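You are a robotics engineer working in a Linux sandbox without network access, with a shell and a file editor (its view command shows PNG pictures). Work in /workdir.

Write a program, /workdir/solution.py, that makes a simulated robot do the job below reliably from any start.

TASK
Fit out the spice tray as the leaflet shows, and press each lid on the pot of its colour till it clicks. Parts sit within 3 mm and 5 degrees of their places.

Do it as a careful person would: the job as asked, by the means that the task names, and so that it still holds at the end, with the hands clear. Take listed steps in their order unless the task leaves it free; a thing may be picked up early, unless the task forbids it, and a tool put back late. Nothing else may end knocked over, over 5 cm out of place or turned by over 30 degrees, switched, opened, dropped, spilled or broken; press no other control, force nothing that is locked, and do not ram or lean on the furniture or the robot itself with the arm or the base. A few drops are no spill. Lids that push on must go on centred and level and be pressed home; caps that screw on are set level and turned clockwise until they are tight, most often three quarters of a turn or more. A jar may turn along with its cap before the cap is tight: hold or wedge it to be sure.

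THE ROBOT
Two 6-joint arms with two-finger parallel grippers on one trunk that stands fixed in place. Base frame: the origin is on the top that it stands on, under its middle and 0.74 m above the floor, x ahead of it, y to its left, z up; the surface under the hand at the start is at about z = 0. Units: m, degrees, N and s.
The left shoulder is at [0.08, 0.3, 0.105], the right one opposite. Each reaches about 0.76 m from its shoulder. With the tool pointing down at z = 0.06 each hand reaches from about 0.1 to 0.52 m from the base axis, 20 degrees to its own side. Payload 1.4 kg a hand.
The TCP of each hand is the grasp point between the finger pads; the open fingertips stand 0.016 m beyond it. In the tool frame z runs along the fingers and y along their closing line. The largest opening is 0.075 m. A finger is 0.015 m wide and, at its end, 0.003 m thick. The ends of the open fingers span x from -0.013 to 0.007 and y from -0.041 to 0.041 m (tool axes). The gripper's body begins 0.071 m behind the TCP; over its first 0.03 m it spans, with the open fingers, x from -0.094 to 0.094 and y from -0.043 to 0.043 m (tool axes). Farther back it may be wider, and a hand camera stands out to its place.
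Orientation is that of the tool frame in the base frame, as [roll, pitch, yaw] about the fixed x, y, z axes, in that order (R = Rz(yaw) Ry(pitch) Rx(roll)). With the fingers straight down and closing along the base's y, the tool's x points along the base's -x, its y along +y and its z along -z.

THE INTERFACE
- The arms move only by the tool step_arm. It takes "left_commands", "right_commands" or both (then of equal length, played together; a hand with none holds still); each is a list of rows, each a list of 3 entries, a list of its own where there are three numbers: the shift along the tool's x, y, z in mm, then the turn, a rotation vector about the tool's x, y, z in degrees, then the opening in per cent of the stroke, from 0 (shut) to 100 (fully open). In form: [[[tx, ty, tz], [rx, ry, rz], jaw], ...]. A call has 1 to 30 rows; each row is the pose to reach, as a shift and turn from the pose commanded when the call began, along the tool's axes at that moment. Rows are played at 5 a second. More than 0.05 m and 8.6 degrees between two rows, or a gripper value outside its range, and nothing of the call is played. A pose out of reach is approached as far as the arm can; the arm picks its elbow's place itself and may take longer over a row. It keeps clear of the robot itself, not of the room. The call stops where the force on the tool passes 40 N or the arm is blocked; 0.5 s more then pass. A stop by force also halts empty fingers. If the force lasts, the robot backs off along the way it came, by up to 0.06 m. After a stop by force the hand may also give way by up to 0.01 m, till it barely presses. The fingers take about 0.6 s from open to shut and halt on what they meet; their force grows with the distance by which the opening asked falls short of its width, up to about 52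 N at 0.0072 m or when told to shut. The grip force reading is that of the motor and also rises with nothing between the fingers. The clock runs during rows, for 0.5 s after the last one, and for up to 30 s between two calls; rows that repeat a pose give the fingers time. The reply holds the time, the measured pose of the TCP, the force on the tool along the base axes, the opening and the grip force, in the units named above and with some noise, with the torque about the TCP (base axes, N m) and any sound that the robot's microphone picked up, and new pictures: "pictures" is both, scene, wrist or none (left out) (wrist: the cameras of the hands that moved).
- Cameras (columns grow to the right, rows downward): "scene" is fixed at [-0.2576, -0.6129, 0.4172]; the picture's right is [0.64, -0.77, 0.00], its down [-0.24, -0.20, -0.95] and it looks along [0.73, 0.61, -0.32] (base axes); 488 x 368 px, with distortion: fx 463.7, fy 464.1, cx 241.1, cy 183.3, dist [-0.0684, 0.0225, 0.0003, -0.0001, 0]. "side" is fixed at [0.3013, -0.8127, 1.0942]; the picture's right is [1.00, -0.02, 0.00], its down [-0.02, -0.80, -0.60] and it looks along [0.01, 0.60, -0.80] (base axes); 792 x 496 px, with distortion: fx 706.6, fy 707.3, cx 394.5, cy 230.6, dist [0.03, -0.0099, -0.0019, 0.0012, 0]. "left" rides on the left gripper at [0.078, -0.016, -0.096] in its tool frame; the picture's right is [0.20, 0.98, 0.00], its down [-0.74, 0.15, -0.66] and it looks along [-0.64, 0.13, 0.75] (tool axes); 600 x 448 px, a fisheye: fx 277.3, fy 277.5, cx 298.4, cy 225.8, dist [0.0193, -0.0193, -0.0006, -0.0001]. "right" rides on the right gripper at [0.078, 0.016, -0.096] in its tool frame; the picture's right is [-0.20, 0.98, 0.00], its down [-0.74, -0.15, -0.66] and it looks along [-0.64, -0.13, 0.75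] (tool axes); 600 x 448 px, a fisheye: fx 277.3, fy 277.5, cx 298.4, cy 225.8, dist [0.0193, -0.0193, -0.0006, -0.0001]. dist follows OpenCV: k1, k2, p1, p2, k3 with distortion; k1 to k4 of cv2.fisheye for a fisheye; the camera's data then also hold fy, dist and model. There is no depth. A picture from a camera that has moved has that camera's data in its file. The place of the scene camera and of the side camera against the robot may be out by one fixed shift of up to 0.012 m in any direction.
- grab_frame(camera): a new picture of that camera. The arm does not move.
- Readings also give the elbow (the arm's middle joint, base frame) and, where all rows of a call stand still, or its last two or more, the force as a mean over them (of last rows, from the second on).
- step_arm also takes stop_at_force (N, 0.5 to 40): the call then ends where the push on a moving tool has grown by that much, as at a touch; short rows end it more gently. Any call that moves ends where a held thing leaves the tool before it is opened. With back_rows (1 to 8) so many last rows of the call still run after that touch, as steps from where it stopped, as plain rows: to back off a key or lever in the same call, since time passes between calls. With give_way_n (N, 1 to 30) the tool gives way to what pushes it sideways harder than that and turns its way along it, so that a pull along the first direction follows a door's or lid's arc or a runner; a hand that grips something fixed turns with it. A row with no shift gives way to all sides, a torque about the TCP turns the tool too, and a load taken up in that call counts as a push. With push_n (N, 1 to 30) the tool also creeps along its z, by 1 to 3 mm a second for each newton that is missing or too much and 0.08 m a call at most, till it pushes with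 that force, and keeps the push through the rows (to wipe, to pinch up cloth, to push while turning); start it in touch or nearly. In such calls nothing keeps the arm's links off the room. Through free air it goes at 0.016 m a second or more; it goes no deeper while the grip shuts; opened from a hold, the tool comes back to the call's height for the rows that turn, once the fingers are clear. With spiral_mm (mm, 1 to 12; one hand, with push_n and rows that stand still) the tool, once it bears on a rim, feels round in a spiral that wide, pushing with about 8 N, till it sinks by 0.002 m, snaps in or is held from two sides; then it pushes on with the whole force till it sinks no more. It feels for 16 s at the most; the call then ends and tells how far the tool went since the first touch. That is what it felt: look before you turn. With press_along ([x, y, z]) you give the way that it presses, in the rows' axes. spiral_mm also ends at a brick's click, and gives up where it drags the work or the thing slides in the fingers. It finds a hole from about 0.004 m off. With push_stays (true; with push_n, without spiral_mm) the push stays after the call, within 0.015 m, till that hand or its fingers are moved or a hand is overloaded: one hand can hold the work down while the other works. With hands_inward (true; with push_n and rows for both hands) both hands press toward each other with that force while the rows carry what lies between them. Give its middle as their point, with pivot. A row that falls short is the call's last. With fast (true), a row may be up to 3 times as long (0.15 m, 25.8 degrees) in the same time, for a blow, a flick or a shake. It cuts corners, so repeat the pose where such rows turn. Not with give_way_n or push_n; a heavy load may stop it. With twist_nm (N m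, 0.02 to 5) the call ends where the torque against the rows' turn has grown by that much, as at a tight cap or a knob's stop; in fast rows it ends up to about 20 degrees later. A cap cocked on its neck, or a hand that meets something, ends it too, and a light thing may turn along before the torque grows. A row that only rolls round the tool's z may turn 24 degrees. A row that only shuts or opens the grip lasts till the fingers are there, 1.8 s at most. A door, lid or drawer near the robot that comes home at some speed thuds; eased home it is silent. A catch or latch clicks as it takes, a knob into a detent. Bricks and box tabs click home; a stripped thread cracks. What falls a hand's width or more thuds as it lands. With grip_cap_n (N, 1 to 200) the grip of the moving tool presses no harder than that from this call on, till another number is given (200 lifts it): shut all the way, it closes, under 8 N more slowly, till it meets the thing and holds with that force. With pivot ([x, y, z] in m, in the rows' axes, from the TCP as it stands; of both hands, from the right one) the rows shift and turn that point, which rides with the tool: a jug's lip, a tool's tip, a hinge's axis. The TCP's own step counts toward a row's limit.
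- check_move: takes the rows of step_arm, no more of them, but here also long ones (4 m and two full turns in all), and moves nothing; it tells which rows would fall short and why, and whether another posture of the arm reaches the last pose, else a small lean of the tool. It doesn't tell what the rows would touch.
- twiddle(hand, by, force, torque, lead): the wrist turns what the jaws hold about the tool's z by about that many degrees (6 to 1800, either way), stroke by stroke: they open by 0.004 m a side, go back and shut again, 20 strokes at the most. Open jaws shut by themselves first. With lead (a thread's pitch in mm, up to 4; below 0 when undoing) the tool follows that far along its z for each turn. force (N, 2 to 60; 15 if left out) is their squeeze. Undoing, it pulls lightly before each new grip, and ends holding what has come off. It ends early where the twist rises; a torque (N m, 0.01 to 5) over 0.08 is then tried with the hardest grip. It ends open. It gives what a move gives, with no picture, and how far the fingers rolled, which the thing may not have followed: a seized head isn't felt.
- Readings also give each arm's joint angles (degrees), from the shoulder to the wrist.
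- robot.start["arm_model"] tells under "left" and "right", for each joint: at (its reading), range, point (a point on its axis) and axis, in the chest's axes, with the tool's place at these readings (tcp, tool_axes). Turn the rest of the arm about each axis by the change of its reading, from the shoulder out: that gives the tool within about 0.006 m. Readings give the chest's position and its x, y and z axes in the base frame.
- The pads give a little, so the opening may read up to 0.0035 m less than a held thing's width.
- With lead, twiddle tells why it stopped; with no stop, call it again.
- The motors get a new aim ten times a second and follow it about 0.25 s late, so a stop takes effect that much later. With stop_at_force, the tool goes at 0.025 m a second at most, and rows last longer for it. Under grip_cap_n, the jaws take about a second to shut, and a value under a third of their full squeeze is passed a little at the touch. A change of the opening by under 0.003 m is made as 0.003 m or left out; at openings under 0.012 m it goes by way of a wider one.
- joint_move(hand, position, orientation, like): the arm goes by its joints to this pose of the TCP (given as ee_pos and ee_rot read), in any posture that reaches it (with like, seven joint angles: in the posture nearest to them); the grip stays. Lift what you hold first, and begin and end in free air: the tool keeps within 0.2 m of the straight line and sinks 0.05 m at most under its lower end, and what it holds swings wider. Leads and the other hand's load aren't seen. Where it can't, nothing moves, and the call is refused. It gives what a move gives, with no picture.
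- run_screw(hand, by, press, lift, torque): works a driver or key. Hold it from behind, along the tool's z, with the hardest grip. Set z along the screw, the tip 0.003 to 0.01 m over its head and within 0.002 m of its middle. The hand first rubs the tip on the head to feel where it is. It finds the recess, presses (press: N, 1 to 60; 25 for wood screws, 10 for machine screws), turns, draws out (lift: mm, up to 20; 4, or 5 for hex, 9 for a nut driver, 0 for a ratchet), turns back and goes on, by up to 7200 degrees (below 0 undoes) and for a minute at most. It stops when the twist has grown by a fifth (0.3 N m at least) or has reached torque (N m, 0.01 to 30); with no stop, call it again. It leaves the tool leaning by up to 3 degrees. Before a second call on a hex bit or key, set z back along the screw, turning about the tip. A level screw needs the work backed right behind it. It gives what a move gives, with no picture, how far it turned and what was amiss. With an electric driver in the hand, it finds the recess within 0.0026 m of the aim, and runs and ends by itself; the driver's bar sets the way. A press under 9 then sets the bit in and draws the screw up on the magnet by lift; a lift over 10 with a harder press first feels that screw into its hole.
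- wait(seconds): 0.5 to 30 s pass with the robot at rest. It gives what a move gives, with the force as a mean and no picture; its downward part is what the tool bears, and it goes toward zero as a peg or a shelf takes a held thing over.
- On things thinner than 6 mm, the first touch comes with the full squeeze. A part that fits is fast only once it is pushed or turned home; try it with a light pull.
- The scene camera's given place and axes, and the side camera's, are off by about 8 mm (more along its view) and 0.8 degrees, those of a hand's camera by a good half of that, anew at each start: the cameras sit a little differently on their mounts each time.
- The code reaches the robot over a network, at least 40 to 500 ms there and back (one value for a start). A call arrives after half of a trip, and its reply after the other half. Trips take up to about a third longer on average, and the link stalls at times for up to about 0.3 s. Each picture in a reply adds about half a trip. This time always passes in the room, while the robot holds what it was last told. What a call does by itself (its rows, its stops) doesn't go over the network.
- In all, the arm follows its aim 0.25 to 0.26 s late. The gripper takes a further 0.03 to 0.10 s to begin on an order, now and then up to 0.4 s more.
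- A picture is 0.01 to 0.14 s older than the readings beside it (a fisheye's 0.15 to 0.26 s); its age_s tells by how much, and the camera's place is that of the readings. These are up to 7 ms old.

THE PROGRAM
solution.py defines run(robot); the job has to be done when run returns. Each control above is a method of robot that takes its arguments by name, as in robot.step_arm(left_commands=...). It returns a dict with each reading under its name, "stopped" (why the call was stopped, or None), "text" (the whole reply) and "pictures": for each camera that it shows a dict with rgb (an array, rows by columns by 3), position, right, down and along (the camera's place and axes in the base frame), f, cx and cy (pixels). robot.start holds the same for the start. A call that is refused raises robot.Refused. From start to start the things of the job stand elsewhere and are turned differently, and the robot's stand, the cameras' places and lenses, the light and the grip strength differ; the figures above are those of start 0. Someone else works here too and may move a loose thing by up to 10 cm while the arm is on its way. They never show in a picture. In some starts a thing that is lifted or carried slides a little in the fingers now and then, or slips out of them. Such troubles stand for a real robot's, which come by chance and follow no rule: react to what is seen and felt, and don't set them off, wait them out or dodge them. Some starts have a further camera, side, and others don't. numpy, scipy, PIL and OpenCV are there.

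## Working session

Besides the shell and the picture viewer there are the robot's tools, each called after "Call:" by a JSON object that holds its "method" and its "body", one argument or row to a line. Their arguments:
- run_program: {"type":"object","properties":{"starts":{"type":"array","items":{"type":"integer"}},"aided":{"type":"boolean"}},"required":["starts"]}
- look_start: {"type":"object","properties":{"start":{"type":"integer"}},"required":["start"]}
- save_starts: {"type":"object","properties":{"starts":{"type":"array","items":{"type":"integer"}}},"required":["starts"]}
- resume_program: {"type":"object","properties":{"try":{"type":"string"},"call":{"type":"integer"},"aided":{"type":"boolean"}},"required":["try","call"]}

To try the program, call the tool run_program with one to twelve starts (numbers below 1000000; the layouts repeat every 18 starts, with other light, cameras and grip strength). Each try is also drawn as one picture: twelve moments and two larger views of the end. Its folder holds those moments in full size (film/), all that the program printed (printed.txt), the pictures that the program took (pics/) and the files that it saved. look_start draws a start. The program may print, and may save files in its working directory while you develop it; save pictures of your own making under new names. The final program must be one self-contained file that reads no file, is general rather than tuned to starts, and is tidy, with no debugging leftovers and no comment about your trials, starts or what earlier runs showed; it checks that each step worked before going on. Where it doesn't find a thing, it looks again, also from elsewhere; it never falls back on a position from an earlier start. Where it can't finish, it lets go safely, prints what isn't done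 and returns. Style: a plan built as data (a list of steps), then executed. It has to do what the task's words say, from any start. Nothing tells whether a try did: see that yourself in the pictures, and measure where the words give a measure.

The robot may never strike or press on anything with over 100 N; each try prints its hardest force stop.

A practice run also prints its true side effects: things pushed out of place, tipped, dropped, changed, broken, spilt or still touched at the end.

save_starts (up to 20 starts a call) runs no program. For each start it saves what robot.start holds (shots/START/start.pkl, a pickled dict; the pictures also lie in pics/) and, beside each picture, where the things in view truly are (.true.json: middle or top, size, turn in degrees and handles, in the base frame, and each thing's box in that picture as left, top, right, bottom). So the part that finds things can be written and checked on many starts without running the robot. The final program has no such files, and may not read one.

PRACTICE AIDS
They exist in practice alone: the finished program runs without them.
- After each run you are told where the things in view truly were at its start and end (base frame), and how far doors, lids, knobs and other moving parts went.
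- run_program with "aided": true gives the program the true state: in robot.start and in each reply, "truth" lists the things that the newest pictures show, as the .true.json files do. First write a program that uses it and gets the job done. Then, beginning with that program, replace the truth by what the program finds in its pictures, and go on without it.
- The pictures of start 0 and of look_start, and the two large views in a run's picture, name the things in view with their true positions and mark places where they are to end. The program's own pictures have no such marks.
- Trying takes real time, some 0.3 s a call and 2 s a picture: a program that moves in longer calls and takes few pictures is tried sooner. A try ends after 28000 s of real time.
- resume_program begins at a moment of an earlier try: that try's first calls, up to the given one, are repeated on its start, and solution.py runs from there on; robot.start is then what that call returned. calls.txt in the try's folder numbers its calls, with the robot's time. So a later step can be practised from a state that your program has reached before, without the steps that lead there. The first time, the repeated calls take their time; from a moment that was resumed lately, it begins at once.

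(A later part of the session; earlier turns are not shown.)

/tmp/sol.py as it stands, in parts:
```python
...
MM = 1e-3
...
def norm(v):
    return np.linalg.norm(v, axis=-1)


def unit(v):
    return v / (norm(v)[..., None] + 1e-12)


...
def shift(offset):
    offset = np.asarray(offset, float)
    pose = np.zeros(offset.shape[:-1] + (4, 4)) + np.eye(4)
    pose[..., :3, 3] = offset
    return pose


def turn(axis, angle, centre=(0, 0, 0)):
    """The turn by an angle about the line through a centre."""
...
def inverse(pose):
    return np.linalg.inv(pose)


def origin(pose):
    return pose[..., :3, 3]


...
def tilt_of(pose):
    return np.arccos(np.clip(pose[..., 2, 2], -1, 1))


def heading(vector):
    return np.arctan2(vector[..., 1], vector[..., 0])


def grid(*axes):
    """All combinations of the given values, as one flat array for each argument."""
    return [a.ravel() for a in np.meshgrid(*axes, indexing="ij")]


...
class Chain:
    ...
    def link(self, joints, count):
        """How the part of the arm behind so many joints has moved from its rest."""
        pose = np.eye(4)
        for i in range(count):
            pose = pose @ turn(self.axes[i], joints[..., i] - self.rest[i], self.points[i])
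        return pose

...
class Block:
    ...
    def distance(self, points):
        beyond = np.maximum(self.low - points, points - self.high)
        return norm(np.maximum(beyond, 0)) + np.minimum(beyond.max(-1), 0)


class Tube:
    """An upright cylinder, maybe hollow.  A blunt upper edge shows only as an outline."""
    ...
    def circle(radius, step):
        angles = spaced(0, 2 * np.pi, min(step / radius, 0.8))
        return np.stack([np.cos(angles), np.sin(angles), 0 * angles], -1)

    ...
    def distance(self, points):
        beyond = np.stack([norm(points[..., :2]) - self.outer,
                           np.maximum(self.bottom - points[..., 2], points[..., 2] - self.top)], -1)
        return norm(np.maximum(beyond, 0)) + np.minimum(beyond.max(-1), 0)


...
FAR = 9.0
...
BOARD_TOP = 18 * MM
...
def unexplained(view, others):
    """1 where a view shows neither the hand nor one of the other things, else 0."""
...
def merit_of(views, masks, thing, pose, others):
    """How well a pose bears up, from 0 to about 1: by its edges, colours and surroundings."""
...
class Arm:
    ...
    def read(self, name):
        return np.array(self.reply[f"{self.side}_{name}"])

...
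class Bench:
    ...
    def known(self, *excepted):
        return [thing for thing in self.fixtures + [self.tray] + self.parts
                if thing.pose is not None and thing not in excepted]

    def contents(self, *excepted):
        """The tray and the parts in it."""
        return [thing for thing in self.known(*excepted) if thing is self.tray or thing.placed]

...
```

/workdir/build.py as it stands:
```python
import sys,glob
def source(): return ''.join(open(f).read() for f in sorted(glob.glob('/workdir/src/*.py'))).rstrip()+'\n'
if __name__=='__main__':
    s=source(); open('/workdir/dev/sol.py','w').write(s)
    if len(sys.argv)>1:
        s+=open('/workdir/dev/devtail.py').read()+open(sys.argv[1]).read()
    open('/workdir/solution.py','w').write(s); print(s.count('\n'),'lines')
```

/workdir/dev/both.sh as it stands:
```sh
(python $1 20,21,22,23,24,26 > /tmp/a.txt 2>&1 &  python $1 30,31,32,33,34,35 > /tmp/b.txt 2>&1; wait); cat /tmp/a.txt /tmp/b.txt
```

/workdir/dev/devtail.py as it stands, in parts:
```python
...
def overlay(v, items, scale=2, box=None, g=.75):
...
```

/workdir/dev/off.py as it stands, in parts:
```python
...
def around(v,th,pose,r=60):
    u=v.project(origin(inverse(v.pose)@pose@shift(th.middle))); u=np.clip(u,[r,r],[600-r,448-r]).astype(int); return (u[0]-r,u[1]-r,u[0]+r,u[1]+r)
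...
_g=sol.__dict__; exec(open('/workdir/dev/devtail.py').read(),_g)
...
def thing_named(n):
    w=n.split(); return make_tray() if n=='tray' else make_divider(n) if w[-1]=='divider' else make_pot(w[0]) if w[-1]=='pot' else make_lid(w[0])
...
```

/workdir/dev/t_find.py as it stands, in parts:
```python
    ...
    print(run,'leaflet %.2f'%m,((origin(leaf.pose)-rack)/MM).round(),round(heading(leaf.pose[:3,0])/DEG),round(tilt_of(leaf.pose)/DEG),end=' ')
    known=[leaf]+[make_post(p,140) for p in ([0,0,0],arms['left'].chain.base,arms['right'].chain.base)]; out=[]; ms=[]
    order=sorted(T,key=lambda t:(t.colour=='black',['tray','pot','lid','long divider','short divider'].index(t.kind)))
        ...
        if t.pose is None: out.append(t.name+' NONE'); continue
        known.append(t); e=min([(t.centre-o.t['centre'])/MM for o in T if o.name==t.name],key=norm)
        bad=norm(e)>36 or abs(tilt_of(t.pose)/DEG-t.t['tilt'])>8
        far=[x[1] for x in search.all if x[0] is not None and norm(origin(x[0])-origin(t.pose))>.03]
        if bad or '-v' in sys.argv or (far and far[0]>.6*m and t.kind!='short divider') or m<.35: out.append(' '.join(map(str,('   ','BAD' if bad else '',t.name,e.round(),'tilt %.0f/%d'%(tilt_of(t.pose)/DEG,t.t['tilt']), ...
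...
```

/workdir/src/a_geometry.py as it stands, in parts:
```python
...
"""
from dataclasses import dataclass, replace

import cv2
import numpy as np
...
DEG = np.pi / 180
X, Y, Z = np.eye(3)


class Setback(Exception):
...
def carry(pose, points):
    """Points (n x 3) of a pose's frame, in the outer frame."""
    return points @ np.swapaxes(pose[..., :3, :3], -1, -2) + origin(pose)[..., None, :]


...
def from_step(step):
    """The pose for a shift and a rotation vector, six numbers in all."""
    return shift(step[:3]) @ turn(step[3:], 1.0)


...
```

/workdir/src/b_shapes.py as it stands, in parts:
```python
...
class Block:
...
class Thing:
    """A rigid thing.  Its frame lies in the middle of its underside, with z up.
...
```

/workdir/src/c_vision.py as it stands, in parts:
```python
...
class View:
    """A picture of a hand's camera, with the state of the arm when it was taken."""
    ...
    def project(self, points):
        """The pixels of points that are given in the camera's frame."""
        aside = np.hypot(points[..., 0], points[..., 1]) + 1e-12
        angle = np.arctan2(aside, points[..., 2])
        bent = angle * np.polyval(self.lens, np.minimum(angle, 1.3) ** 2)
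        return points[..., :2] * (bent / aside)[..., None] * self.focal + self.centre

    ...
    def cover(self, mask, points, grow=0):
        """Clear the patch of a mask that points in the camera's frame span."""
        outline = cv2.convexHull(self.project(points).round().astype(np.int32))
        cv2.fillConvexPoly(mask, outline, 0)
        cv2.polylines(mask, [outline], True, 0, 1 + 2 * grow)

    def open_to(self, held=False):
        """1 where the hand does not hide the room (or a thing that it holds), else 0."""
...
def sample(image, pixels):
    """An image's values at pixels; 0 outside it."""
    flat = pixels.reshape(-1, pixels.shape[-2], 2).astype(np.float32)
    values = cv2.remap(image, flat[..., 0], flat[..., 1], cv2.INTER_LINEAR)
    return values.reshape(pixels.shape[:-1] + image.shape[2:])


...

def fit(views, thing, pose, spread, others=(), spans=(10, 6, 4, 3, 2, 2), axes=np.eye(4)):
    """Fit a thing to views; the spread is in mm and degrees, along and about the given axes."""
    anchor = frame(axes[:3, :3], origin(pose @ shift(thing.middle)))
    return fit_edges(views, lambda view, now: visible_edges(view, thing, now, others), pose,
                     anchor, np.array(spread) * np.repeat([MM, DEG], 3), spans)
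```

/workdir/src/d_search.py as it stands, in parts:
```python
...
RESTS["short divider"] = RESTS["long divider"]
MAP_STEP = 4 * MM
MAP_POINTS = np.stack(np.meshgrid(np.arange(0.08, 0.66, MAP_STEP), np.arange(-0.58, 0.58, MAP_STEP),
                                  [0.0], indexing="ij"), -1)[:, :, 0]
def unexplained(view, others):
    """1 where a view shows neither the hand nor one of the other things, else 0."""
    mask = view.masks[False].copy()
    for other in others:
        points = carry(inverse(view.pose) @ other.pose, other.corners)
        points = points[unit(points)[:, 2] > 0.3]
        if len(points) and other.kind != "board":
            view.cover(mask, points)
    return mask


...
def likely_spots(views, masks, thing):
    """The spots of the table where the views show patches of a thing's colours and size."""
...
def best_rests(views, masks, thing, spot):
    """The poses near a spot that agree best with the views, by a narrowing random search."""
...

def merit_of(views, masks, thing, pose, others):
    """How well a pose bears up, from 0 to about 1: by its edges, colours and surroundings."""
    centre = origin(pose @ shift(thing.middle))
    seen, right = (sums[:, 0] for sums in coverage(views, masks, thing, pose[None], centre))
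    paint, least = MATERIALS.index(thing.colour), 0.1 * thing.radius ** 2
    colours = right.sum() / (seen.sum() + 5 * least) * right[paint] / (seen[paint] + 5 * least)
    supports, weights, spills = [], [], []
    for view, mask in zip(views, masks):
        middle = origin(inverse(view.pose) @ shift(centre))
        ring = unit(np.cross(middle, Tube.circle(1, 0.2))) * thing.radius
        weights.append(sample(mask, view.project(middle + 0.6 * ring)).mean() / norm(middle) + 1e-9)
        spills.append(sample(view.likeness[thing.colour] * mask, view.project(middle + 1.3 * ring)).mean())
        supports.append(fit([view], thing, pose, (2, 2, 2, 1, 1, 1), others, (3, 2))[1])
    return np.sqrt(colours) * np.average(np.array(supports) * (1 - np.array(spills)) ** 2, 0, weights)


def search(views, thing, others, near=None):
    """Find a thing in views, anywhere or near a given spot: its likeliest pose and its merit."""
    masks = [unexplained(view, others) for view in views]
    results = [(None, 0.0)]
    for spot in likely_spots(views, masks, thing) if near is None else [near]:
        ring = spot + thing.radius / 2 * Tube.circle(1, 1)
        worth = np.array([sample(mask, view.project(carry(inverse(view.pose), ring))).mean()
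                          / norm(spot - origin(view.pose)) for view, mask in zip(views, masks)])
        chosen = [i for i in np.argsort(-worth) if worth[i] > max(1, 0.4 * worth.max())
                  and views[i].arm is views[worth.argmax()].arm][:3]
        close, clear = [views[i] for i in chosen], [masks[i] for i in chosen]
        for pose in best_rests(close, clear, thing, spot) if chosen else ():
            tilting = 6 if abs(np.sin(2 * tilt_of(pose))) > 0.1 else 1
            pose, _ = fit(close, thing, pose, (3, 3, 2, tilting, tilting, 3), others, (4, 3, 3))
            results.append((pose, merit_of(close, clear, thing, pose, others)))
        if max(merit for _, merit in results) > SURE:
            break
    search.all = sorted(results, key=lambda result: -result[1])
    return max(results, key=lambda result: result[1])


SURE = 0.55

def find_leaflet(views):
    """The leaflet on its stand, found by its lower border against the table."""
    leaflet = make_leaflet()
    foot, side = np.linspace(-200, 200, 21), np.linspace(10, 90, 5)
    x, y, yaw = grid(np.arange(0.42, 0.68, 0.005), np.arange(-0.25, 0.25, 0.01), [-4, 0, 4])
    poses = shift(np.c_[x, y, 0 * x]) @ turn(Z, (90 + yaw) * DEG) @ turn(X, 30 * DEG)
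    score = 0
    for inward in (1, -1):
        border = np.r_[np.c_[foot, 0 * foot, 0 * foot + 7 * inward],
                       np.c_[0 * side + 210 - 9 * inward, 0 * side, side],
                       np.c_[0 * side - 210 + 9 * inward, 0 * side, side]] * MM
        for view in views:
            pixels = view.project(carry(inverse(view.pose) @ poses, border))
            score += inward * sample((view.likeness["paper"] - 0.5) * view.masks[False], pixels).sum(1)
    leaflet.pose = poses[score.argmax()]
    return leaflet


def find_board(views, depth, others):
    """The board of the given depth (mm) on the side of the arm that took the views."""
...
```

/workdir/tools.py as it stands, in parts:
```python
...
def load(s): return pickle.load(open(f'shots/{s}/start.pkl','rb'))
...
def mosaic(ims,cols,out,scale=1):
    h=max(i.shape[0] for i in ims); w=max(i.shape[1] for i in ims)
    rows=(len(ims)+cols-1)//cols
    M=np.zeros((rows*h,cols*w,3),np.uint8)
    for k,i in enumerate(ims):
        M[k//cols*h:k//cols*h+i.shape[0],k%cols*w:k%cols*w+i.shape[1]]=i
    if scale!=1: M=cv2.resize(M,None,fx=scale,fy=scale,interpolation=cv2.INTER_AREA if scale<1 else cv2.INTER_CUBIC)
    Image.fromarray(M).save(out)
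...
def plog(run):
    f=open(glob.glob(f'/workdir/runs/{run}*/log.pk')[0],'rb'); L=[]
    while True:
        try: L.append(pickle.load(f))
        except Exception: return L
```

```bash
cd /workdir && python - <<'E'
p='src/c_vision.py'; s=open(p).read()
s=s.replace("""def fit(views, thing, pose, spread, others=(), spans=(10, 6, 4, 3, 2, 2), axes=np.eye(4)):""","""def fit(views, thing, pose, spread, others, spans, axes=np.eye(4)):""")
s=s.rstrip()+'''


def refit(view, thing, guesses, spread, others, axes=np.eye(4)):
    """Fit a thing to a close view from guess after guess, till two fits agree on a good pose."""
    fits = []
    for guess in guesses:
        fits += [fit([view], thing, guess, spread, others, spans, axes)
                 for spans in ((12, 7, 4, 3, 2, 2), (3, 3, 3, 2, 2))]
        fits.sort(key=lambda result: -result[1])
        (best, support), (second, _) = fits[:2]
        if support > 0.7 and norm(origin(best - second)) < MM:
            break
    return fits[0]


def scattered(pose, radius):
    """A pose, and a ring of poses round it."""
    return shift(np.r_[[0 * Z], radius * Tube.circle(1, 1)]) @ pose


'''
open(p,'w').write(s)
E
cat > dev/t_refit.py <<'E'
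from off import *
import time
run=sys.argv[1]; L=plog(run); cks={int(f.split('_')[-1][:-3]):f for f in glob.glob(f'runs/{run}/ck_*')}; cur=None; T={}
for f in fits(run):
    n,what,name,side,vpose,vtool,before,pose,scores=f
    if what not in sys.argv[2].split(',') or n>int(sys.argv[3]): continue
    k=max(c for c in cks if c<n)
    if k!=cur: bench=_g['_U'](open(cks[k],'rb')).load()[1][0] if 0 else sol.__dict__['_U'](open(cks[k],'rb')).load()[1][0]; cur=k
    arm=[a for a in bench.arms if a.side==side][0]; arm.reply=L[n][2]; v=View(arm,L[n][2]['pictures'][side]); arm.load=None
    F=[g for g in fits(run) if g[0]<=n]; ld=[g for g in F if g[1]=='load' and g[0]>=n-2]; oth=[]
    th=thing_named(name); M=([g for g in F if g[1]=='tray'] or [[0]*7+[bench.tray.pose]])[-1][7]@inverse(bench.tray.pose)
    for o in bench.contents():
        if o.name!=name: c=thing_named(o.name); c.pose=M@o.pose; oth.append(c)
    if ld and what!='load' and ld[-1][2]!=name and what!='confirm': c=thing_named(ld[-1][2]); c.pose=vtool@inverse(ld[-1][5])@ld[-1][7]; oth.append(c)
    t0=time.time(); extra=''
    if what=='tray':
        level=shift(origin(before)*[1,1,0])@turn(Z,heading(before[:3,0])); p,s=refit(v,th,scattered(level,4*MM),(5,5,2,.6,.6,2),oth)
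    elif what=='placed': p,s=refit(v,th,scattered(before,2*MM),(2,2,.1,.1,.1,.1),oth,M@bench.tray.pose)
    elif what=='confirm':
        oth=[o for o in bench.known() if norm(o.centre-origin(before@shift(th.middle)))>.025]
        tl=1 if abs(np.sin(2*tilt_of(before)))<.15 else 5
        p,s=refit(v,th,scattered(before,4*MM),(5,5,2,tl,tl,4),oth); extra='merit %.2f'%merit_of([v],[unexplained(v,oth)],th,p,oth)
    T.setdefault(what,[]).append(time.time()-t0); d=origin(p-pose)/MM
    if norm(d)>.8 or s<.55 or what=='confirm': print(n,what,name,'old',np.array(scores),'new %.2f'%s,d.round(1),extra)
print({k:(len(t),round(np.mean(t),2),round(max(t),2)) for k,t in T.items()})
E
(python dev/t_refit.py 025_start41 tray,placed,confirm 400 > /tmp/a.txt 2>&1 & python dev/t_refit.py 025_start40 tray,confirm 42 > /tmp/b.txt 2>&1;  python dev/t_refit.py 025_start36 tray,confirm 120 >> /tmp/b.txt 2>&1; wait); cat /tmp/a.txt /tmp/b.txt
```

```text
20 confirm long divider old [0.92 0.37] new 0.93 [-0.   0.1  0.1] merit 0.37
21 confirm long divider old [0.83 0.28] new 0.83 [ 0. -0. -0.] merit 0.28
26 confirm long divider old [0.86 0.34] new 0.86 [ 0.  -0.   0.1] merit 0.34
27 confirm long divider old [0.87 0.3 ] new 0.88 [0. 0. 0.] merit 0.30
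32 confirm long divider old [0.89 0.35] new 0.91 [ 0.  -0.2  0.1] merit 0.35
33 confirm long divider old [0.85 0.32] new 0.85 [-0.   0.4 -0.2] merit 0.32
48 confirm short divider old [0.89 0.44] new 0.89 [-0.   0.1 -0. ] merit 0.44
49 confirm short divider old [0.85 0.39] new 0.85 [ 0.  0. -0.] merit 0.39
69 confirm short divider old [0.92 0.44] new 0.92 [-0.  0. -0.] merit 0.44
70 confirm short divider old [0.81 0.28] new 0.82 [0. 0. 0.] merit 0.28
75 confirm short divider old [0.92 0.43] new 0.92 [-0. -0.  0.] merit 0.43
76 confirm short divider old [0.83 0.36] new 0.83 [-0.  0. -0.] merit 0.36
94 confirm green pot old [0.75 0.62] new 0.76 [-0.  0. -0.] merit 0.63
95 confirm green pot old [0.7 0.6] new 0.71 [ 0. -0. -0.] merit 0.60
111 confirm yellow pot old [0.73 0.6 ] new 0.73 [ 0.  0. -0.] merit 0.59
112 confirm yellow pot old [0.73 0.58] new 0.73 [ 0.  0. -0.] merit 0.58
125 confirm red pot old [0.67 0.65] new 0.71 [-0.3 -0.   0.2] merit 0.65
126 confirm red pot old [0.64 0.57] new 0.64 [ 0.2  0.1 -0.1] merit 0.57
140 confirm red pot old [0.73 0.51] new 0.74 [ 0.  0. -0.] merit 0.51
141 confirm red pot old [0.77 0.6 ] new 0.78 [-0. -0.  0.] merit 0.60
153 placed red pot old [0.58] new 0.54 [-0.1 -0.1 -0. ] 
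161 confirm black pot old [0.92 0.6 ] new 0.90 [-0.2  0.2  0.2] merit 0.71
162 confirm black pot old [0.84 0.57] new 0.85 [0.2 0.4 0.4] merit 0.66
190 confirm orange pot old [0.73 0.63] new 0.73 [ 0. -0. -0.] merit 0.65
191 confirm orange pot old [0.63 0.56] new 0.70 [-0.  -0.1  0. ] merit 0.58
203 confirm blue pot old [0.6  0.55] new 0.63 [-0.   0.1 -0.1] merit 0.54
204 confirm blue pot old [0.54 0.45] new 0.56 [ 0.1  0.  -0. ] merit 0.44
217 confirm blue pot old [0.68 0.64] new 0.69 [ 0. -0. -0.] merit 0.64
218 confirm blue pot old [0.73 0.66] new 0.73 [-0.  0.  0.] merit 0.65
252 confirm green lid old [0.61 0.57] new 0.62 [ 0.  0. -0.] merit 0.58
253 confirm green lid old [0.47 0.5 ] new 0.53 [ 0.1 -0.1 -0.1] merit 0.52
258 placed green pot old [0.34] new 0.85 [-0.6  3.  -0. ] 
271 confirm yellow lid old [0.83 0.78] new 0.82 [ 0. -0.  0.] merit 0.78
272 confirm yellow lid old [0.78 0.74] new 0.78 [-0.  0.  0.] merit 0.74
296 confirm red lid old [0.8  0.74] new 0.80 [-0.  0.  0.] merit 0.74
297 confirm red lid old [0.79 0.73] new 0.80 [-0.  0.  0.] merit 0.75
329 confirm black lid old [0.34 0.26] new 0.40 [-1.3 -1.   1.4] merit 0.30
334 confirm black lid old [0.48 0.28] new 0.51 [-0.2 -0.1  0.2] merit 0.38
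339 confirm black lid old [0.42 0.2 ] new 0.47 [-0.6 -0.2  0.4] merit 0.37
344 confirm black lid old [0.4 0.2] new 0.47 [ 0.5  0.1 -0.2] merit 0.35
362 confirm black lid old [0.41 0.34] new 0.46 [ 0.3  0.1 -0.2] merit 0.32
363 confirm black lid old [0.38 0.16] new 0.47 [ 2.5  0.5 -1. ] merit 0.27
368 confirm black lid old [0.66 0.35] new 0.69 [-0.1 -0.   0.1] merit 0.65
369 confirm black lid old [0.26 0.1 ] new 0.69 [3.5 0.  1.7] merit 0.57
{'confirm': (42, np.float64(0.3), 0.81), 'tray': (83, np.float64(0.16), 0.33), 'placed': (25, np.float64(0.39), 0.75)}
17 confirm long divider old [0.95 0.5 ] new 0.95 [ 0.   0.1 -0.1] merit 0.50
18 confirm long divider old [0.93 0.48] new 0.95 [ 0. -0. -0.] merit 0.49
24 tray tray old [0.55] new 0.87 [0.3 4.4 0.2] 
25 tray tray old [0.61] new 0.84 [0.3 4.  0.2] 
26 tray tray old [0.63] new 0.88 [0.3 4.1 0.2] 
28 tray tray old [0.6] new 0.87 [0.5 4.1 0.3] 
30 tray tray old [0.64] new 0.87 [0.5 4.  0.3] 
32 tray tray old [0.62] new 0.88 [0.7 4.  0.3] 
34 tray tray old [0.62] new 0.86 [0.9 4.  0.5] 
38 tray tray old [0.5] new 0.87 [1.  4.5 0.3] 
39 tray tray old [0.63] new 0.85 [1.  4.2 0.3] 
40 tray tray old [0.61] new 0.85 [1.  4.1 0.3] 
42 tray tray old [0.62] new 0.88 [1.  4.  0.5] 
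{'confirm': (2, np.float64(0.09), 0.1), 'tray': (15, np.float64(0.45), 0.7)}
17 confirm long divider old [0.95 0.5 ] new 0.95 [-0. -0.  0.] merit 0.50
18 confirm long divider old [0.93 0.55] new 0.93 [-0.   0.1  0.1] merit 0.54
24 tray tray old [0.6] new 0.86 [-0.   4.6  0.2] 
55 confirm long divider old [0.62 0.29] new 0.61 [ 0.2 -0.2 -0.3] merit 0.00
60 confirm long divider old [0.65 0.29] new 0.63 [ 0.2 -0.5 -0.2] merit 0.00
65 confirm long divider old [0.72 0.32] new 0.65 [ 0.1 -0.   0.1] merit 0.00
66 confirm long divider old [0.71 0.35] new 0.76 [-0.1 -0.1 -0.8] merit 0.00
73 tray tray old [0.6] new 0.87 [-0.1  4.6  0.2] 
89 confirm short divider old [0.95 0.48] new 0.97 [-0.   0.7  0.1] merit 0.46
90 confirm short divider old [0.97 0.58] new 0.97 [-0.  0.  0.] merit 0.58
{'confirm': (8, np.float64(0.32), 0.7), 'tray': (28, np.float64(0.23), 1.19)}
```

```bash
cd /workdir && python - <<'E'
p='src/d_search.py'; s=open(p).read()
a=s.index("def search(views"); b=s.index("def find_leaflet")
s=s[:a]+'''def polish(views, masks, thing, pose, others):
    """Try other tilts of a round thing whose pose is in doubt; return the best pose and its merit."""
    random = np.random.default_rng(0)
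    merit = merit_of(views, masks, thing, pose, others)
    for attempt in range(24 * thing.round):
        if not 0.1 < merit < SURE:
            break
        centre = shift(origin(pose @ shift(thing.middle)))
        step = random.normal(0, [2.5 * MM, 2.5 * MM, MM, 14 * DEG, 14 * DEG, 0])
        trial, _ = fit([views[attempt % len(views)]], thing, centre @ from_step(step) @ inverse(centre) @ pose,
                       (3, 3, 1, 10, 10, 3), others, (3, 3, 3, 2))
        pose, merit = max((pose, merit), (trial, merit_of(views, masks, thing, trial, others)), key=second)
    return pose, merit


def search(views, thing, others, spots=None):
    """Find a thing in views, anywhere or near given spots: its likeliest pose and its merit."""
    masks = [unexplained(view, others) for view in views]
    best = None, 0.0
    for spot in spots or likely_spots(views, masks, thing):
        ring = spot + thing.radius / 2 * Tube.circle(1, 1)
        worth = np.array([sample(mask, view.project(carry(inverse(view.pose), ring))).mean()
                          / norm(spot - origin(view.pose)) for view, mask in zip(views, masks)])
        chosen = [i for i in np.argsort(-worth) if worth[i] > max(1, 0.4 * worth.max())
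                  and views[i].arm is views[worth.argmax()].arm][:3]
        close, clear = [views[i] for i in chosen], [masks[i] for i in chosen]
        results = [(None, 0.0)]
        for pose in best_rests(close, clear, thing, spot) if chosen else ():
            tilting = 6 if abs(np.sin(2 * tilt_of(pose))) > 0.1 else 1
            pose, _ = fit(close, thing, pose, (3, 3, 2, tilting, tilting, 3), others, (4, 3, 3))
            results.append((pose, merit_of(close, clear, thing, pose, others)))
        pose, merit = max(results, key=second)
        if merit > max(best[1] - 0.05, 0.15):
            pose, merit = polish(close, clear, thing, pose, others)
        best = max(best, (pose, merit), key=second)
        if merit > SURE:
            break
    return best


'''+s[b:]
s=s.replace("MAP_STEP = 4 * MM\n","SURE = 0.55             # the merit of a pose that needs no second look\nPLAUSIBLE = 0.3\nMAP_STEP = 4 * MM\n")
open(p,'w').write(s)
p='src/a_geometry.py'; s=open(p).read()
s=s.replace("from dataclasses import dataclass, replace\n","from dataclasses import dataclass, replace\nfrom operator import itemgetter\n")
s=s.replace("X, Y, Z = np.eye(3)\n","X, Y, Z = np.eye(3)\nsecond = itemgetter(1)\n")
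open(p,'w').write(s)
p='src/c_vision.py'; s=open(p).read()
s=s.replace("""        fits.sort(key=lambda result: -result[1])
        (best, support), (second, _) = fits[:2]
        if support > 0.7 and norm(origin(best - second)) < MM:""","""        fits.sort(key=second, reverse=True)
        (best, support), (rival, _) = fits[:2]
        if support > 0.7 and norm(origin(best - rival)) < MM:""")
open(p,'w').write(s)
p='src/b_shapes.py'; s=open(p).read()
s=s.rstrip()+'''


def make_plate(position):
    """The plate on which an arm stands."""
    slab = [Block("hand", (-42, 42), (-106, 106), (0, 10))]
    plate = Thing("plate", "hand", slab, slab, 10)
    plate.pose = shift(position)
    return plate


'''
open(p,'w').write(s)
p='dev/t_find.py'; s=open(p).read()
s=s.replace("arms['right'].chain.base)];","arms['right'].chain.base)]+[make_plate(a.chain.base) for a in arms.values()];")
s=s.replace("far=[x[1] for x in search.all if x[0] is not None and norm(origin(x[0])-origin(t.pose))>.03]","far=[]")
open(p,'w').write(s)
E
grep -n "second" src/a_geometry.py; sed -i 's/^second = itemgetter(1)/score_of = itemgetter(1)/' src/a_geometry.py; sed -i 's/key=second/key=score_of/' src/*.py; sed -i '/^PLAUSIBLE = 0.3$/d' src/h_bench.py; sh dev/both.sh dev/t_find.py | cut -c1-14,50-260
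```

```text
19:second = itemgetter(1)
163:        second = angle_about(hinge, upper + rotate(turn(hinge, third), fore), span)
164:        fourth = pitch - second - third
165:        return self.rest + np.stack([first, second, third, fourth, fifth, sixth], -1)
007_start20 le0     21s merit [0.44 0.69 0.83]
007_start21 le0     39s merit [0.4  0.6  0.81]
007_start22 le0     26s merit [0.48 0.6  0.74]
007_start23 le0     32s merit [0.37 0.57 0.72]
007_start24 le0     25s merit [0.36 0.63 0.85]
007_start26 le0     19s merit [0.3  0.61 0.75]     BAD red pot [-66. 406. -27.] tilt 179/0 0.56 []     BAD red lid [  34. -406.   -5.] tilt 108/0 0.30 []
007_start30 le0     25s merit [0.31 0.59 0.8 ]      yellow pot [-8. -1. -3.] tilt 3/0 0.31 []      orange pot [-9.  0.  4.] tilt 0/0 0.32 []
007_start31 le0     21s merit [0.26 0.62 0.74]      green lid [-3.  1.  2.] tilt 54/58 0.26 []
007_start32 le0     28s merit [0.39 0.6  0.81]
007_start33 le0     27s merit [0.42 0.64 0.77]
007_start34 le0     24s merit [0.45 0.62 0.7 ]
007_start35 le0     27s merit [0.41 0.56 0.74]     BAD black pot [-211.  373.   -3.] tilt 90/30 0.65 []
```

```bash
cd /workdir && python - <<'E'
p='src/d_search.py'; s=open(p).read()
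a=s.index("def search(views"); b=s.index("def find_leaflet")
s=s[:a]+'''def likelihood(thing, pose, others):
    """1 for a pose in which a thing rests on the table or a board, less for a stranger one."""
    corners = carry(pose, thing.corners)
    level = corners * [1, 1, 0] + BOARD_TOP / 2 * Z
    outside = np.min([FAR + 0 * level[:, 0]] + [other.distance(carry(inverse(other.pose), level))
                                                for other in others if other.kind == "board"], 0)
    sunk = np.min(corners[:, 2] - BOARD_TOP * (outside < -6 * MM)) < -10 * MM
    afloat = np.min(corners[:, 2] - BOARD_TOP * (outside < 6 * MM)) > 10 * MM
    return (0.65 if sunk or afloat else 1) * (0.75 if tilt_of(pose) > 120 * DEG else 1)


def search(views, thing, others, spots=None):
    """Find a thing in views, anywhere or near given spots: its likeliest pose and its merit."""
    masks = [unexplained(view, others) for view in views]
    best = None, 0.0, [], []
    for spot in spots or likely_spots(views, masks, thing):
        ring = spot + thing.radius / 2 * Tube.circle(1, 1)
        worth = np.array([sample(mask, view.project(carry(inverse(view.pose), ring))).mean()
                          / norm(spot - origin(view.pose)) for view, mask in zip(views, masks)])
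        chosen = [i for i in np.argsort(-worth) if worth[i] > max(1, 0.4 * worth.max())
                  and views[i].arm is views[worth.argmax()].arm][:3]
        close, clear = [views[i] for i in chosen], [masks[i] for i in chosen]
        for pose in best_rests(close, clear, thing, spot) if chosen else ():
            tilting = 6 if abs(np.sin(2 * tilt_of(pose))) > 0.1 else 1
            pose, _ = fit(close, thing, pose, (3, 3, 2, tilting, tilting, 3), others, (4, 3, 3))
            best = max(best, (pose, merit_of(close, clear, thing, pose, others), close, clear), key=score_of)
        if best[1] > SURE:
            break
    return polish(*best, thing, others)


'''+s[b:]
s=s.replace("""def polish(views, masks, thing, pose, others):""","def polish(pose, merit, views, masks, thing, others):")
s=s.replace("""    merit = merit_of(views, masks, thing, pose, others)
    for attempt""","""    for attempt""")
s=s.replace("if not 0.1 < merit < SURE:","if not 0.15 < merit < SURE:")
s=s.replace("""    return np.sqrt(colours) * np.average(np.array(supports) * (1 - np.array(spills)) ** 2, 0, weights)""",
"""    edges = np.average(np.array(supports) * (1 - np.array(spills)) ** 2, 0, weights)
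    return np.sqrt(colours) * edges * likelihood(thing, pose, others)""")
# move likelihood before merit_of
a=s.index("def likelihood"); b=s.index("def search(views"); blk=s[a:b]; s=s[:a]+s[b:]
s=s.replace("def merit_of(",blk+"def merit_of(")
s=s.replace("""    masks = [unexplained(view, others) for view in views]
    evidence""","""    masks = [unexplained(view, others) * (1 - np.max([view.likeness[material] for material in GAUDY], 0))
             for view in views]
    evidence""")
s=s.replace("MAP_STEP = 4 * MM\n","GAUDY = (\"wood\", \"hollow\", \"green\", \"yellow\", \"red\", \"orange\", \"blue\")\nMAP_STEP = 4 * MM\n",1)
open(p,'w').write(s)
p='dev/t_find.py'; s=open(p).read()
s=s.replace("""        known.append(t); e=""","""        if t.kind=='tray':
            B=[find_board([v for v in V if v.arm is arms[h]],d,known+[t]) for h,d in (('left',280),('right',200))]; known+=B
            if run[-2:] in ('35','26','30','21'): mosaic([overlay(v,[(b,b.pose) for b in B],1) for v in (V[1],V[2],V[8],V[9])],4,'/tmp/b%s.png'%run[-2:],.75)
        known.append(t); e=""")
s=s.replace("        far=[]\n","        far=[]\n        if bad: mosaic([overlay(v,[(t,t.pose)],2,around(v,t,t.pose,90)) for v in V],7,'/tmp/bad%s.png'%run[-2:],.7)\n")
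open(p,'w').write(s)
E
sh dev/both.sh dev/t_find.py | cut -c1-14,50-260; python -c "
from tools import *
mosaic([np.array(Image.open('/tmp/b%s.png'%k)) for k in ('35','26','30','21')],1,'pics/m.png')"; ls /tmp/bad*
```

```text
007_start20 le0     18s merit [0.43 0.7  0.83]
007_start21 le0     32s merit [0.4  0.62 0.81]
007_start22 le0     25s merit [0.48 0.6  0.72]
007_start23 le0     31s merit [0.4  0.57 0.72]
007_start24 le0     21s merit [0.36 0.64 0.85]
007_start26 le0     17s merit [0.46 0.62 0.75]
007_start30 le0     30s merit [0.32 0.6  0.8 ]      orange pot [-9.  0.  4.] tilt 0/0 0.32 []
007_start31 le0     19s merit [0.4  0.62 0.74]
007_start32 le0     26s merit [0.42 0.6  0.81]
007_start33 le0     27s merit [0.45 0.64 0.77]
007_start34 le0     18s merit [0.45 0.62 0.7 ]
007_start35 le0     31s merit [0.41 0.55 0.74]     BAD black pot [-211.  373.   -3.] tilt 90/30 0.65 []
/tmp/bad35.png
```

View /workdir/pics/m.png

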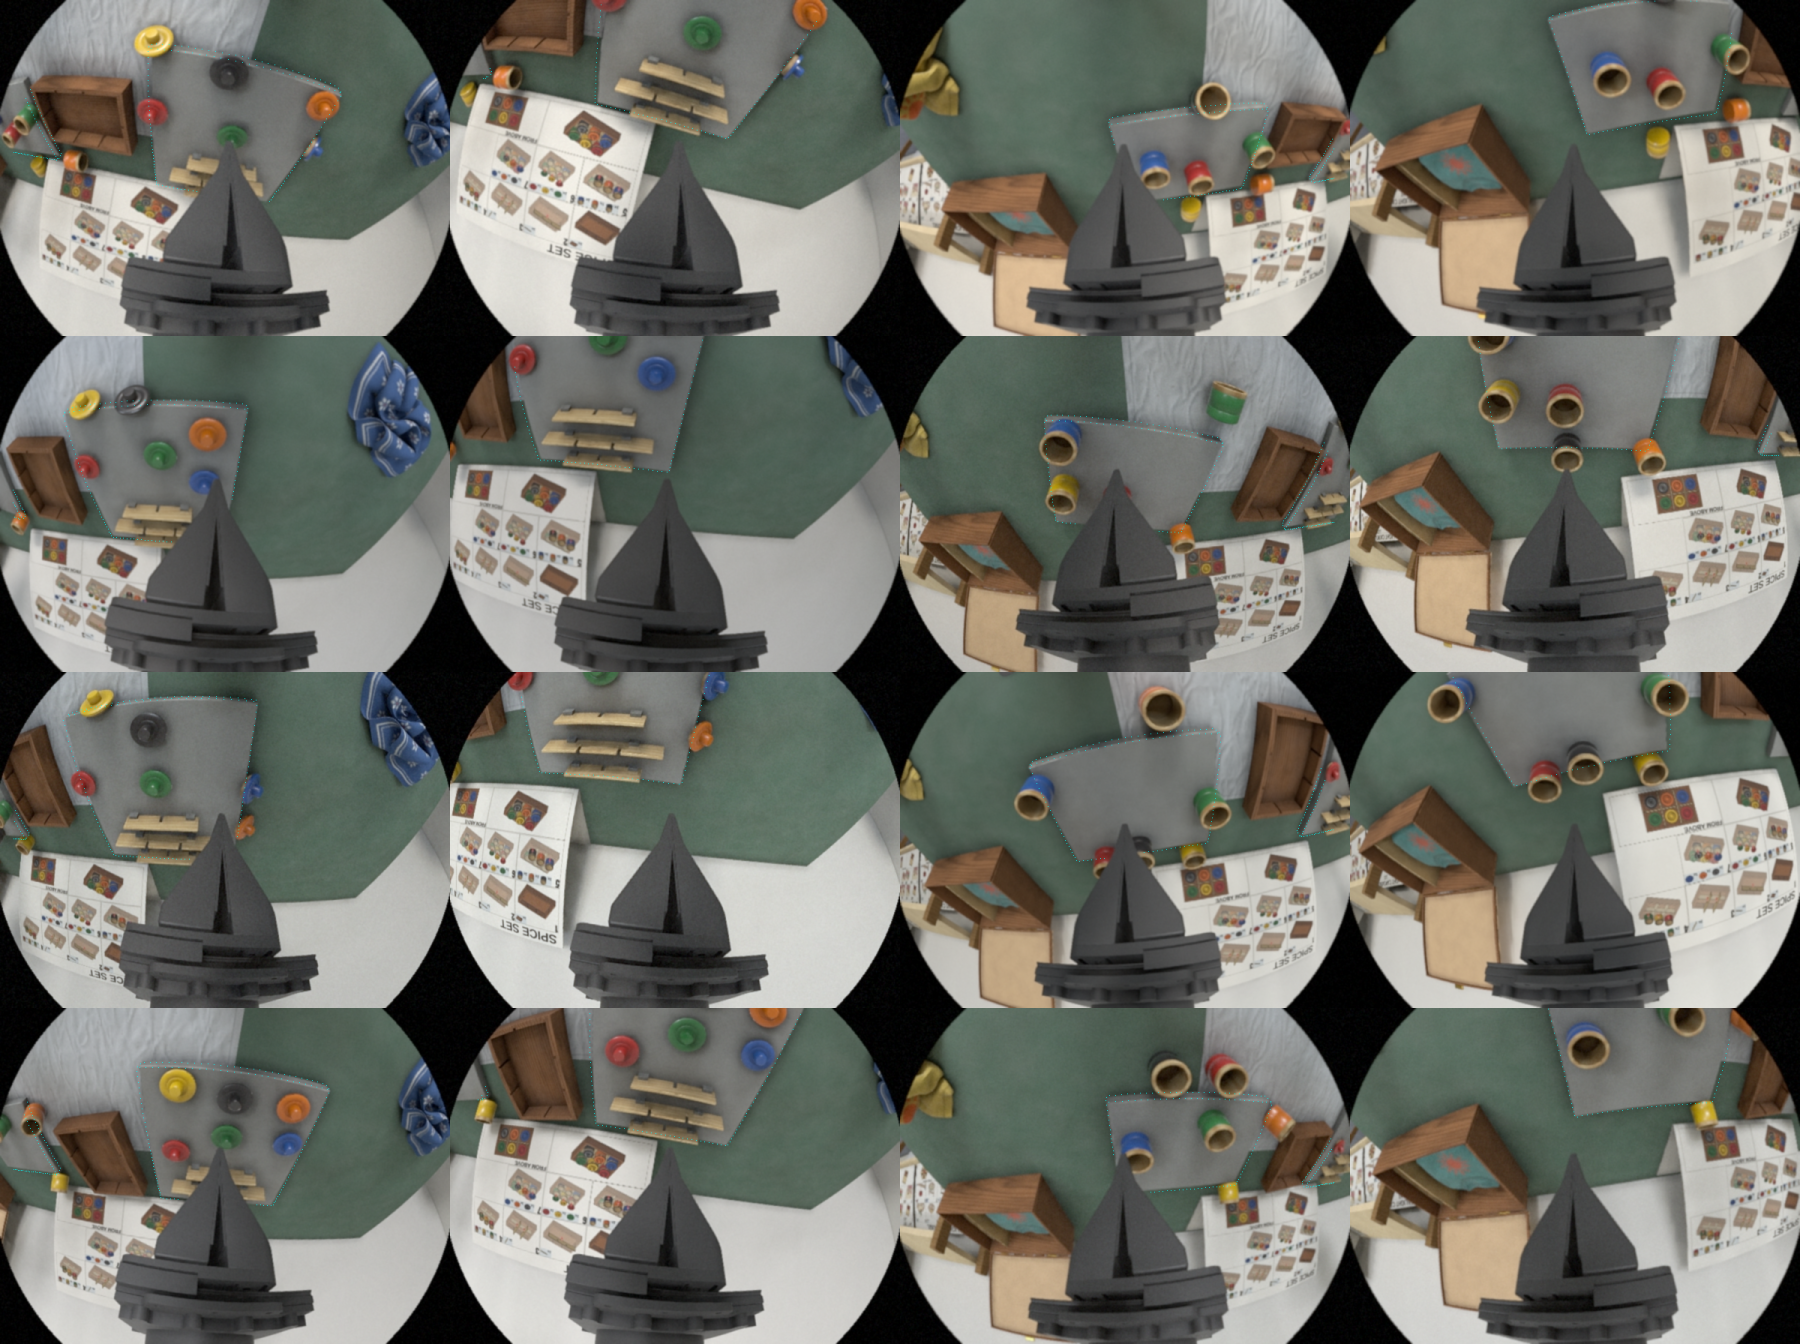

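View /tmp/bad35.png

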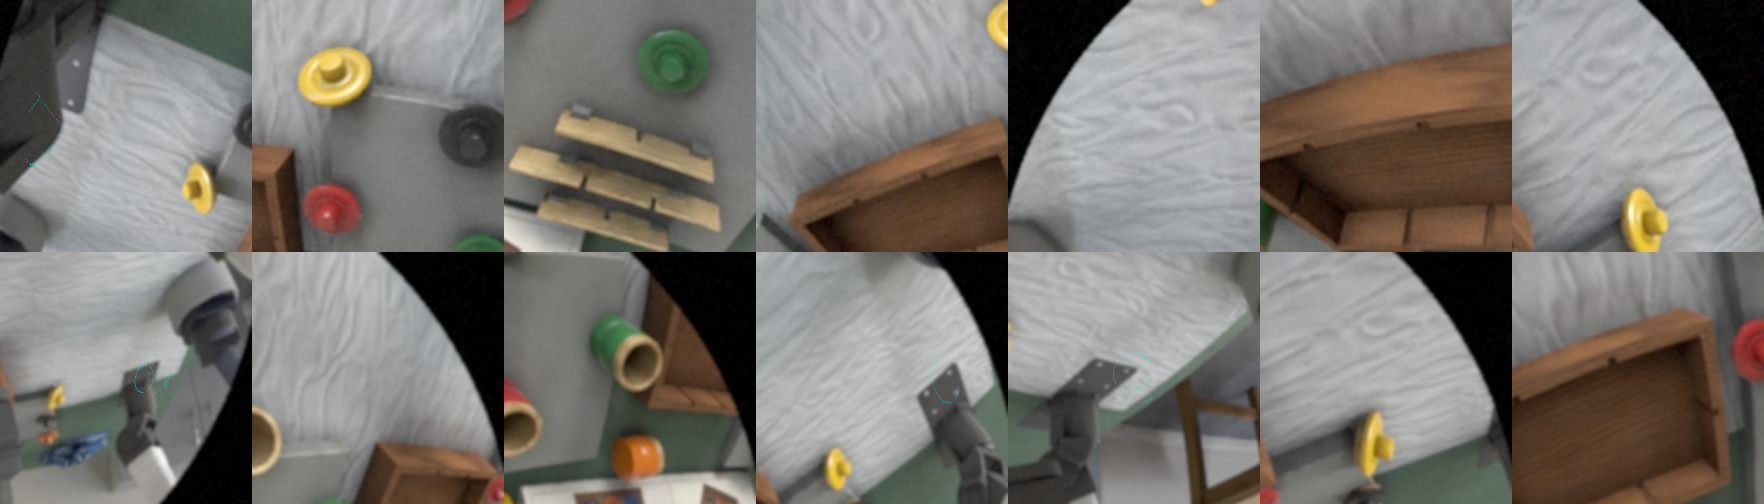

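```bash
cd /workdir && python - <<'E'
p='src/c_vision.py'; s=open(p).read()
s=s.replace('''        """Clear the patch of a mask that points in the camera's frame span."""
        outline = cv2.convexHull(self.project(points).round().astype(np.int32))
        cv2.fillConvexPoly(mask, outline, 0)
        cv2.polylines(mask, [outline], True, 0, 1 + 2 * grow)
''','''        """Clear the patch of a mask that points in the camera's frame span."""
        if len(points):
            outline = cv2.convexHull(self.project(points).round().astype(np.int32))
            cv2.fillConvexPoly(mask, outline, 0)
            cv2.polylines(mask, [outline], True, 0, 1 + 2 * grow)
''')
open(p,'w').write(s)
p='src/d_search.py'; s=open(p).read()
s=s.replace('''    """1 where a view shows neither the hand nor one of the other things, else 0."""
    mask = view.masks[False].copy()
    for other in others:
        points = carry(inverse(view.pose) @ other.pose, other.corners)
        points = points[unit(points)[:, 2] > 0.3]
        if len(points) and other.kind != "board":
            view.cover(mask, points)
    return mask
''','''    """1 where a view shows neither its arm nor one of the other things, else 0."""
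    mask, chain = view.masks[False].copy(), view.arm.chain
    upper_arm = np.linspace(*chain.points[1:3], 8)[:, None] + 45 * MM * np.stack(grid(*[(-1, 1)] * 3), -1)
    bodies = [carry(other.pose, other.corners) for other in others if other.kind != "board"]
    for points in bodies + [carry(chain.link(view.joints, 2), upper_arm.reshape(-1, 3))]:
        points = carry(inverse(view.pose), points)
        view.cover(mask, points[unit(points)[:, 2] > 0.3])
    return mask
''')
open(p,'w').write(s)
E
python dev/t_find.py 35,21 | cut -c1-14,50-260; cat dev/t_plan.py
```

```text
007_start21 le0     26s merit [0.4  0.62 0.81]
007_start35 le0     25s merit [0.41 0.55 0.74]
from off import *
import time
PLACES={'green':(56,28),'yellow':(0,28),'red':(-56,28),'black':(56,-28),'orange':(0,-28),'blue':(-56,-28)}
for s in map(int,sys.argv[1].split(',')):
    st=load(s); arms=[Arm(Fake(st),h) for h in ('left','right')]; T=[t for t in map(make,truth(s)) if t]
    tray=[t for t in T if t.kind=='tray'][0]; rack=[t for t in T if t.kind=='long divider'][0].centre*[1,1,0]
    if np.cos(heading(tray.pose[:3,0])+45*DEG)<0: tray.pose=tray.pose@turn(Z,np.pi)
    B=[make_board(280),make_board(200)]; B[0].pose=shift(rack+[-.078,0,0]); B[1].pose=shift(rack+[-.083,-.492,0])
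    leaf=make_leaflet(); leaf.pose=shift(rack+[.092,-.23,0])@turn(Z,90*DEG)@turn(X,30*DEG)
    for t in T:
        if t.t['tilt']>5:
            b=B[t.kind=='pot']; d=t.centre-b.centre; e=np.abs(d[:2])-b.corners.max(0)[:2]; out=np.eye(3)[e.argmax()]*np.sign(d[e.argmax()])
            if t.t['tilt']>80: out=rotate(turn(Z,(t.t['yaw']+90)*DEG),X)
            t.pose=shift(t.centre)@turn(np.cross(Z,out),t.t['tilt']*DEG)@shift(-t.middle)
    fix=B+[leaf,make_post([0,0,0],600)]+[make_post(a.chain.base,140) for a in arms]
    order=[t for t in T if t.kind=='long divider']+[t for t in T if t.kind=='short divider']+[t for k in ('pot','lid') for c in COLOURS for t in T if t.kind==k and t.colour==c]
    o=[];t0=time.time()
    for i,t in enumerate(order):
        g=tray.pose@(shift([0,0,.008]) if i==0 else shift([.056*i-.084,0,.008])@turn(Z,np.pi/2) if i<3 else shift(np.r_[PLACES[t.colour],8+37*(t.kind=='lid')]*MM))
        for k in range(3):
            close=[tray]+[x for x in T if x.placed and 'div' in x.kind]; oth=[x for x in T if x is not t and x not in close]+fix
            G=g@spins(t,36); r=best_grasp(arms,t,(G,np.zeros(len(G))),close,oth,True)
            if r and r.cost<12: o.append('%s:%s%.0f/%.0f'%(t.name[0]+t.name.split()[1][0],r.arm.side[0],np.degrees(np.arctan2(-r.hold[0,2],-r.hold[2,2])),r.cost)); break
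            R=resting_goals(arms,t,close+oth); r2=best_grasp(arms,t,R,[],close+oth,False)
            if not r2: o.append(t.name+' STUCK'+(' %.0f'%r.cost if r else '')); break
            c,p=best_puts(r2.arm,t,r2.hold[None],r2.width,R,[],close+oth); p=p[0]; tl=tilt_of(p)/DEG
            o.append('[%s t%d%s %s w%d phi%.0f ->(%.2f,%.2f) %.0f c%.0f]'%(t.name,tilt_of(t.pose)/DEG+.5,' d%.0f'%r.cost if r else '',r2.arm.side[0],r2.width/MM,np.degrees(np.arctan2(-r2.hold[0,2],-r2.hold[2,2])),*origin(p)[:2],tl,r2.cost))
            t.pose=p if tl>80 else shift([*origin(p)[:2],round(t.lowest(p),3)])
        t.pose=g; t.placed=True
    print(s,'%.0fs'%(time.time()-t0),*o)
```

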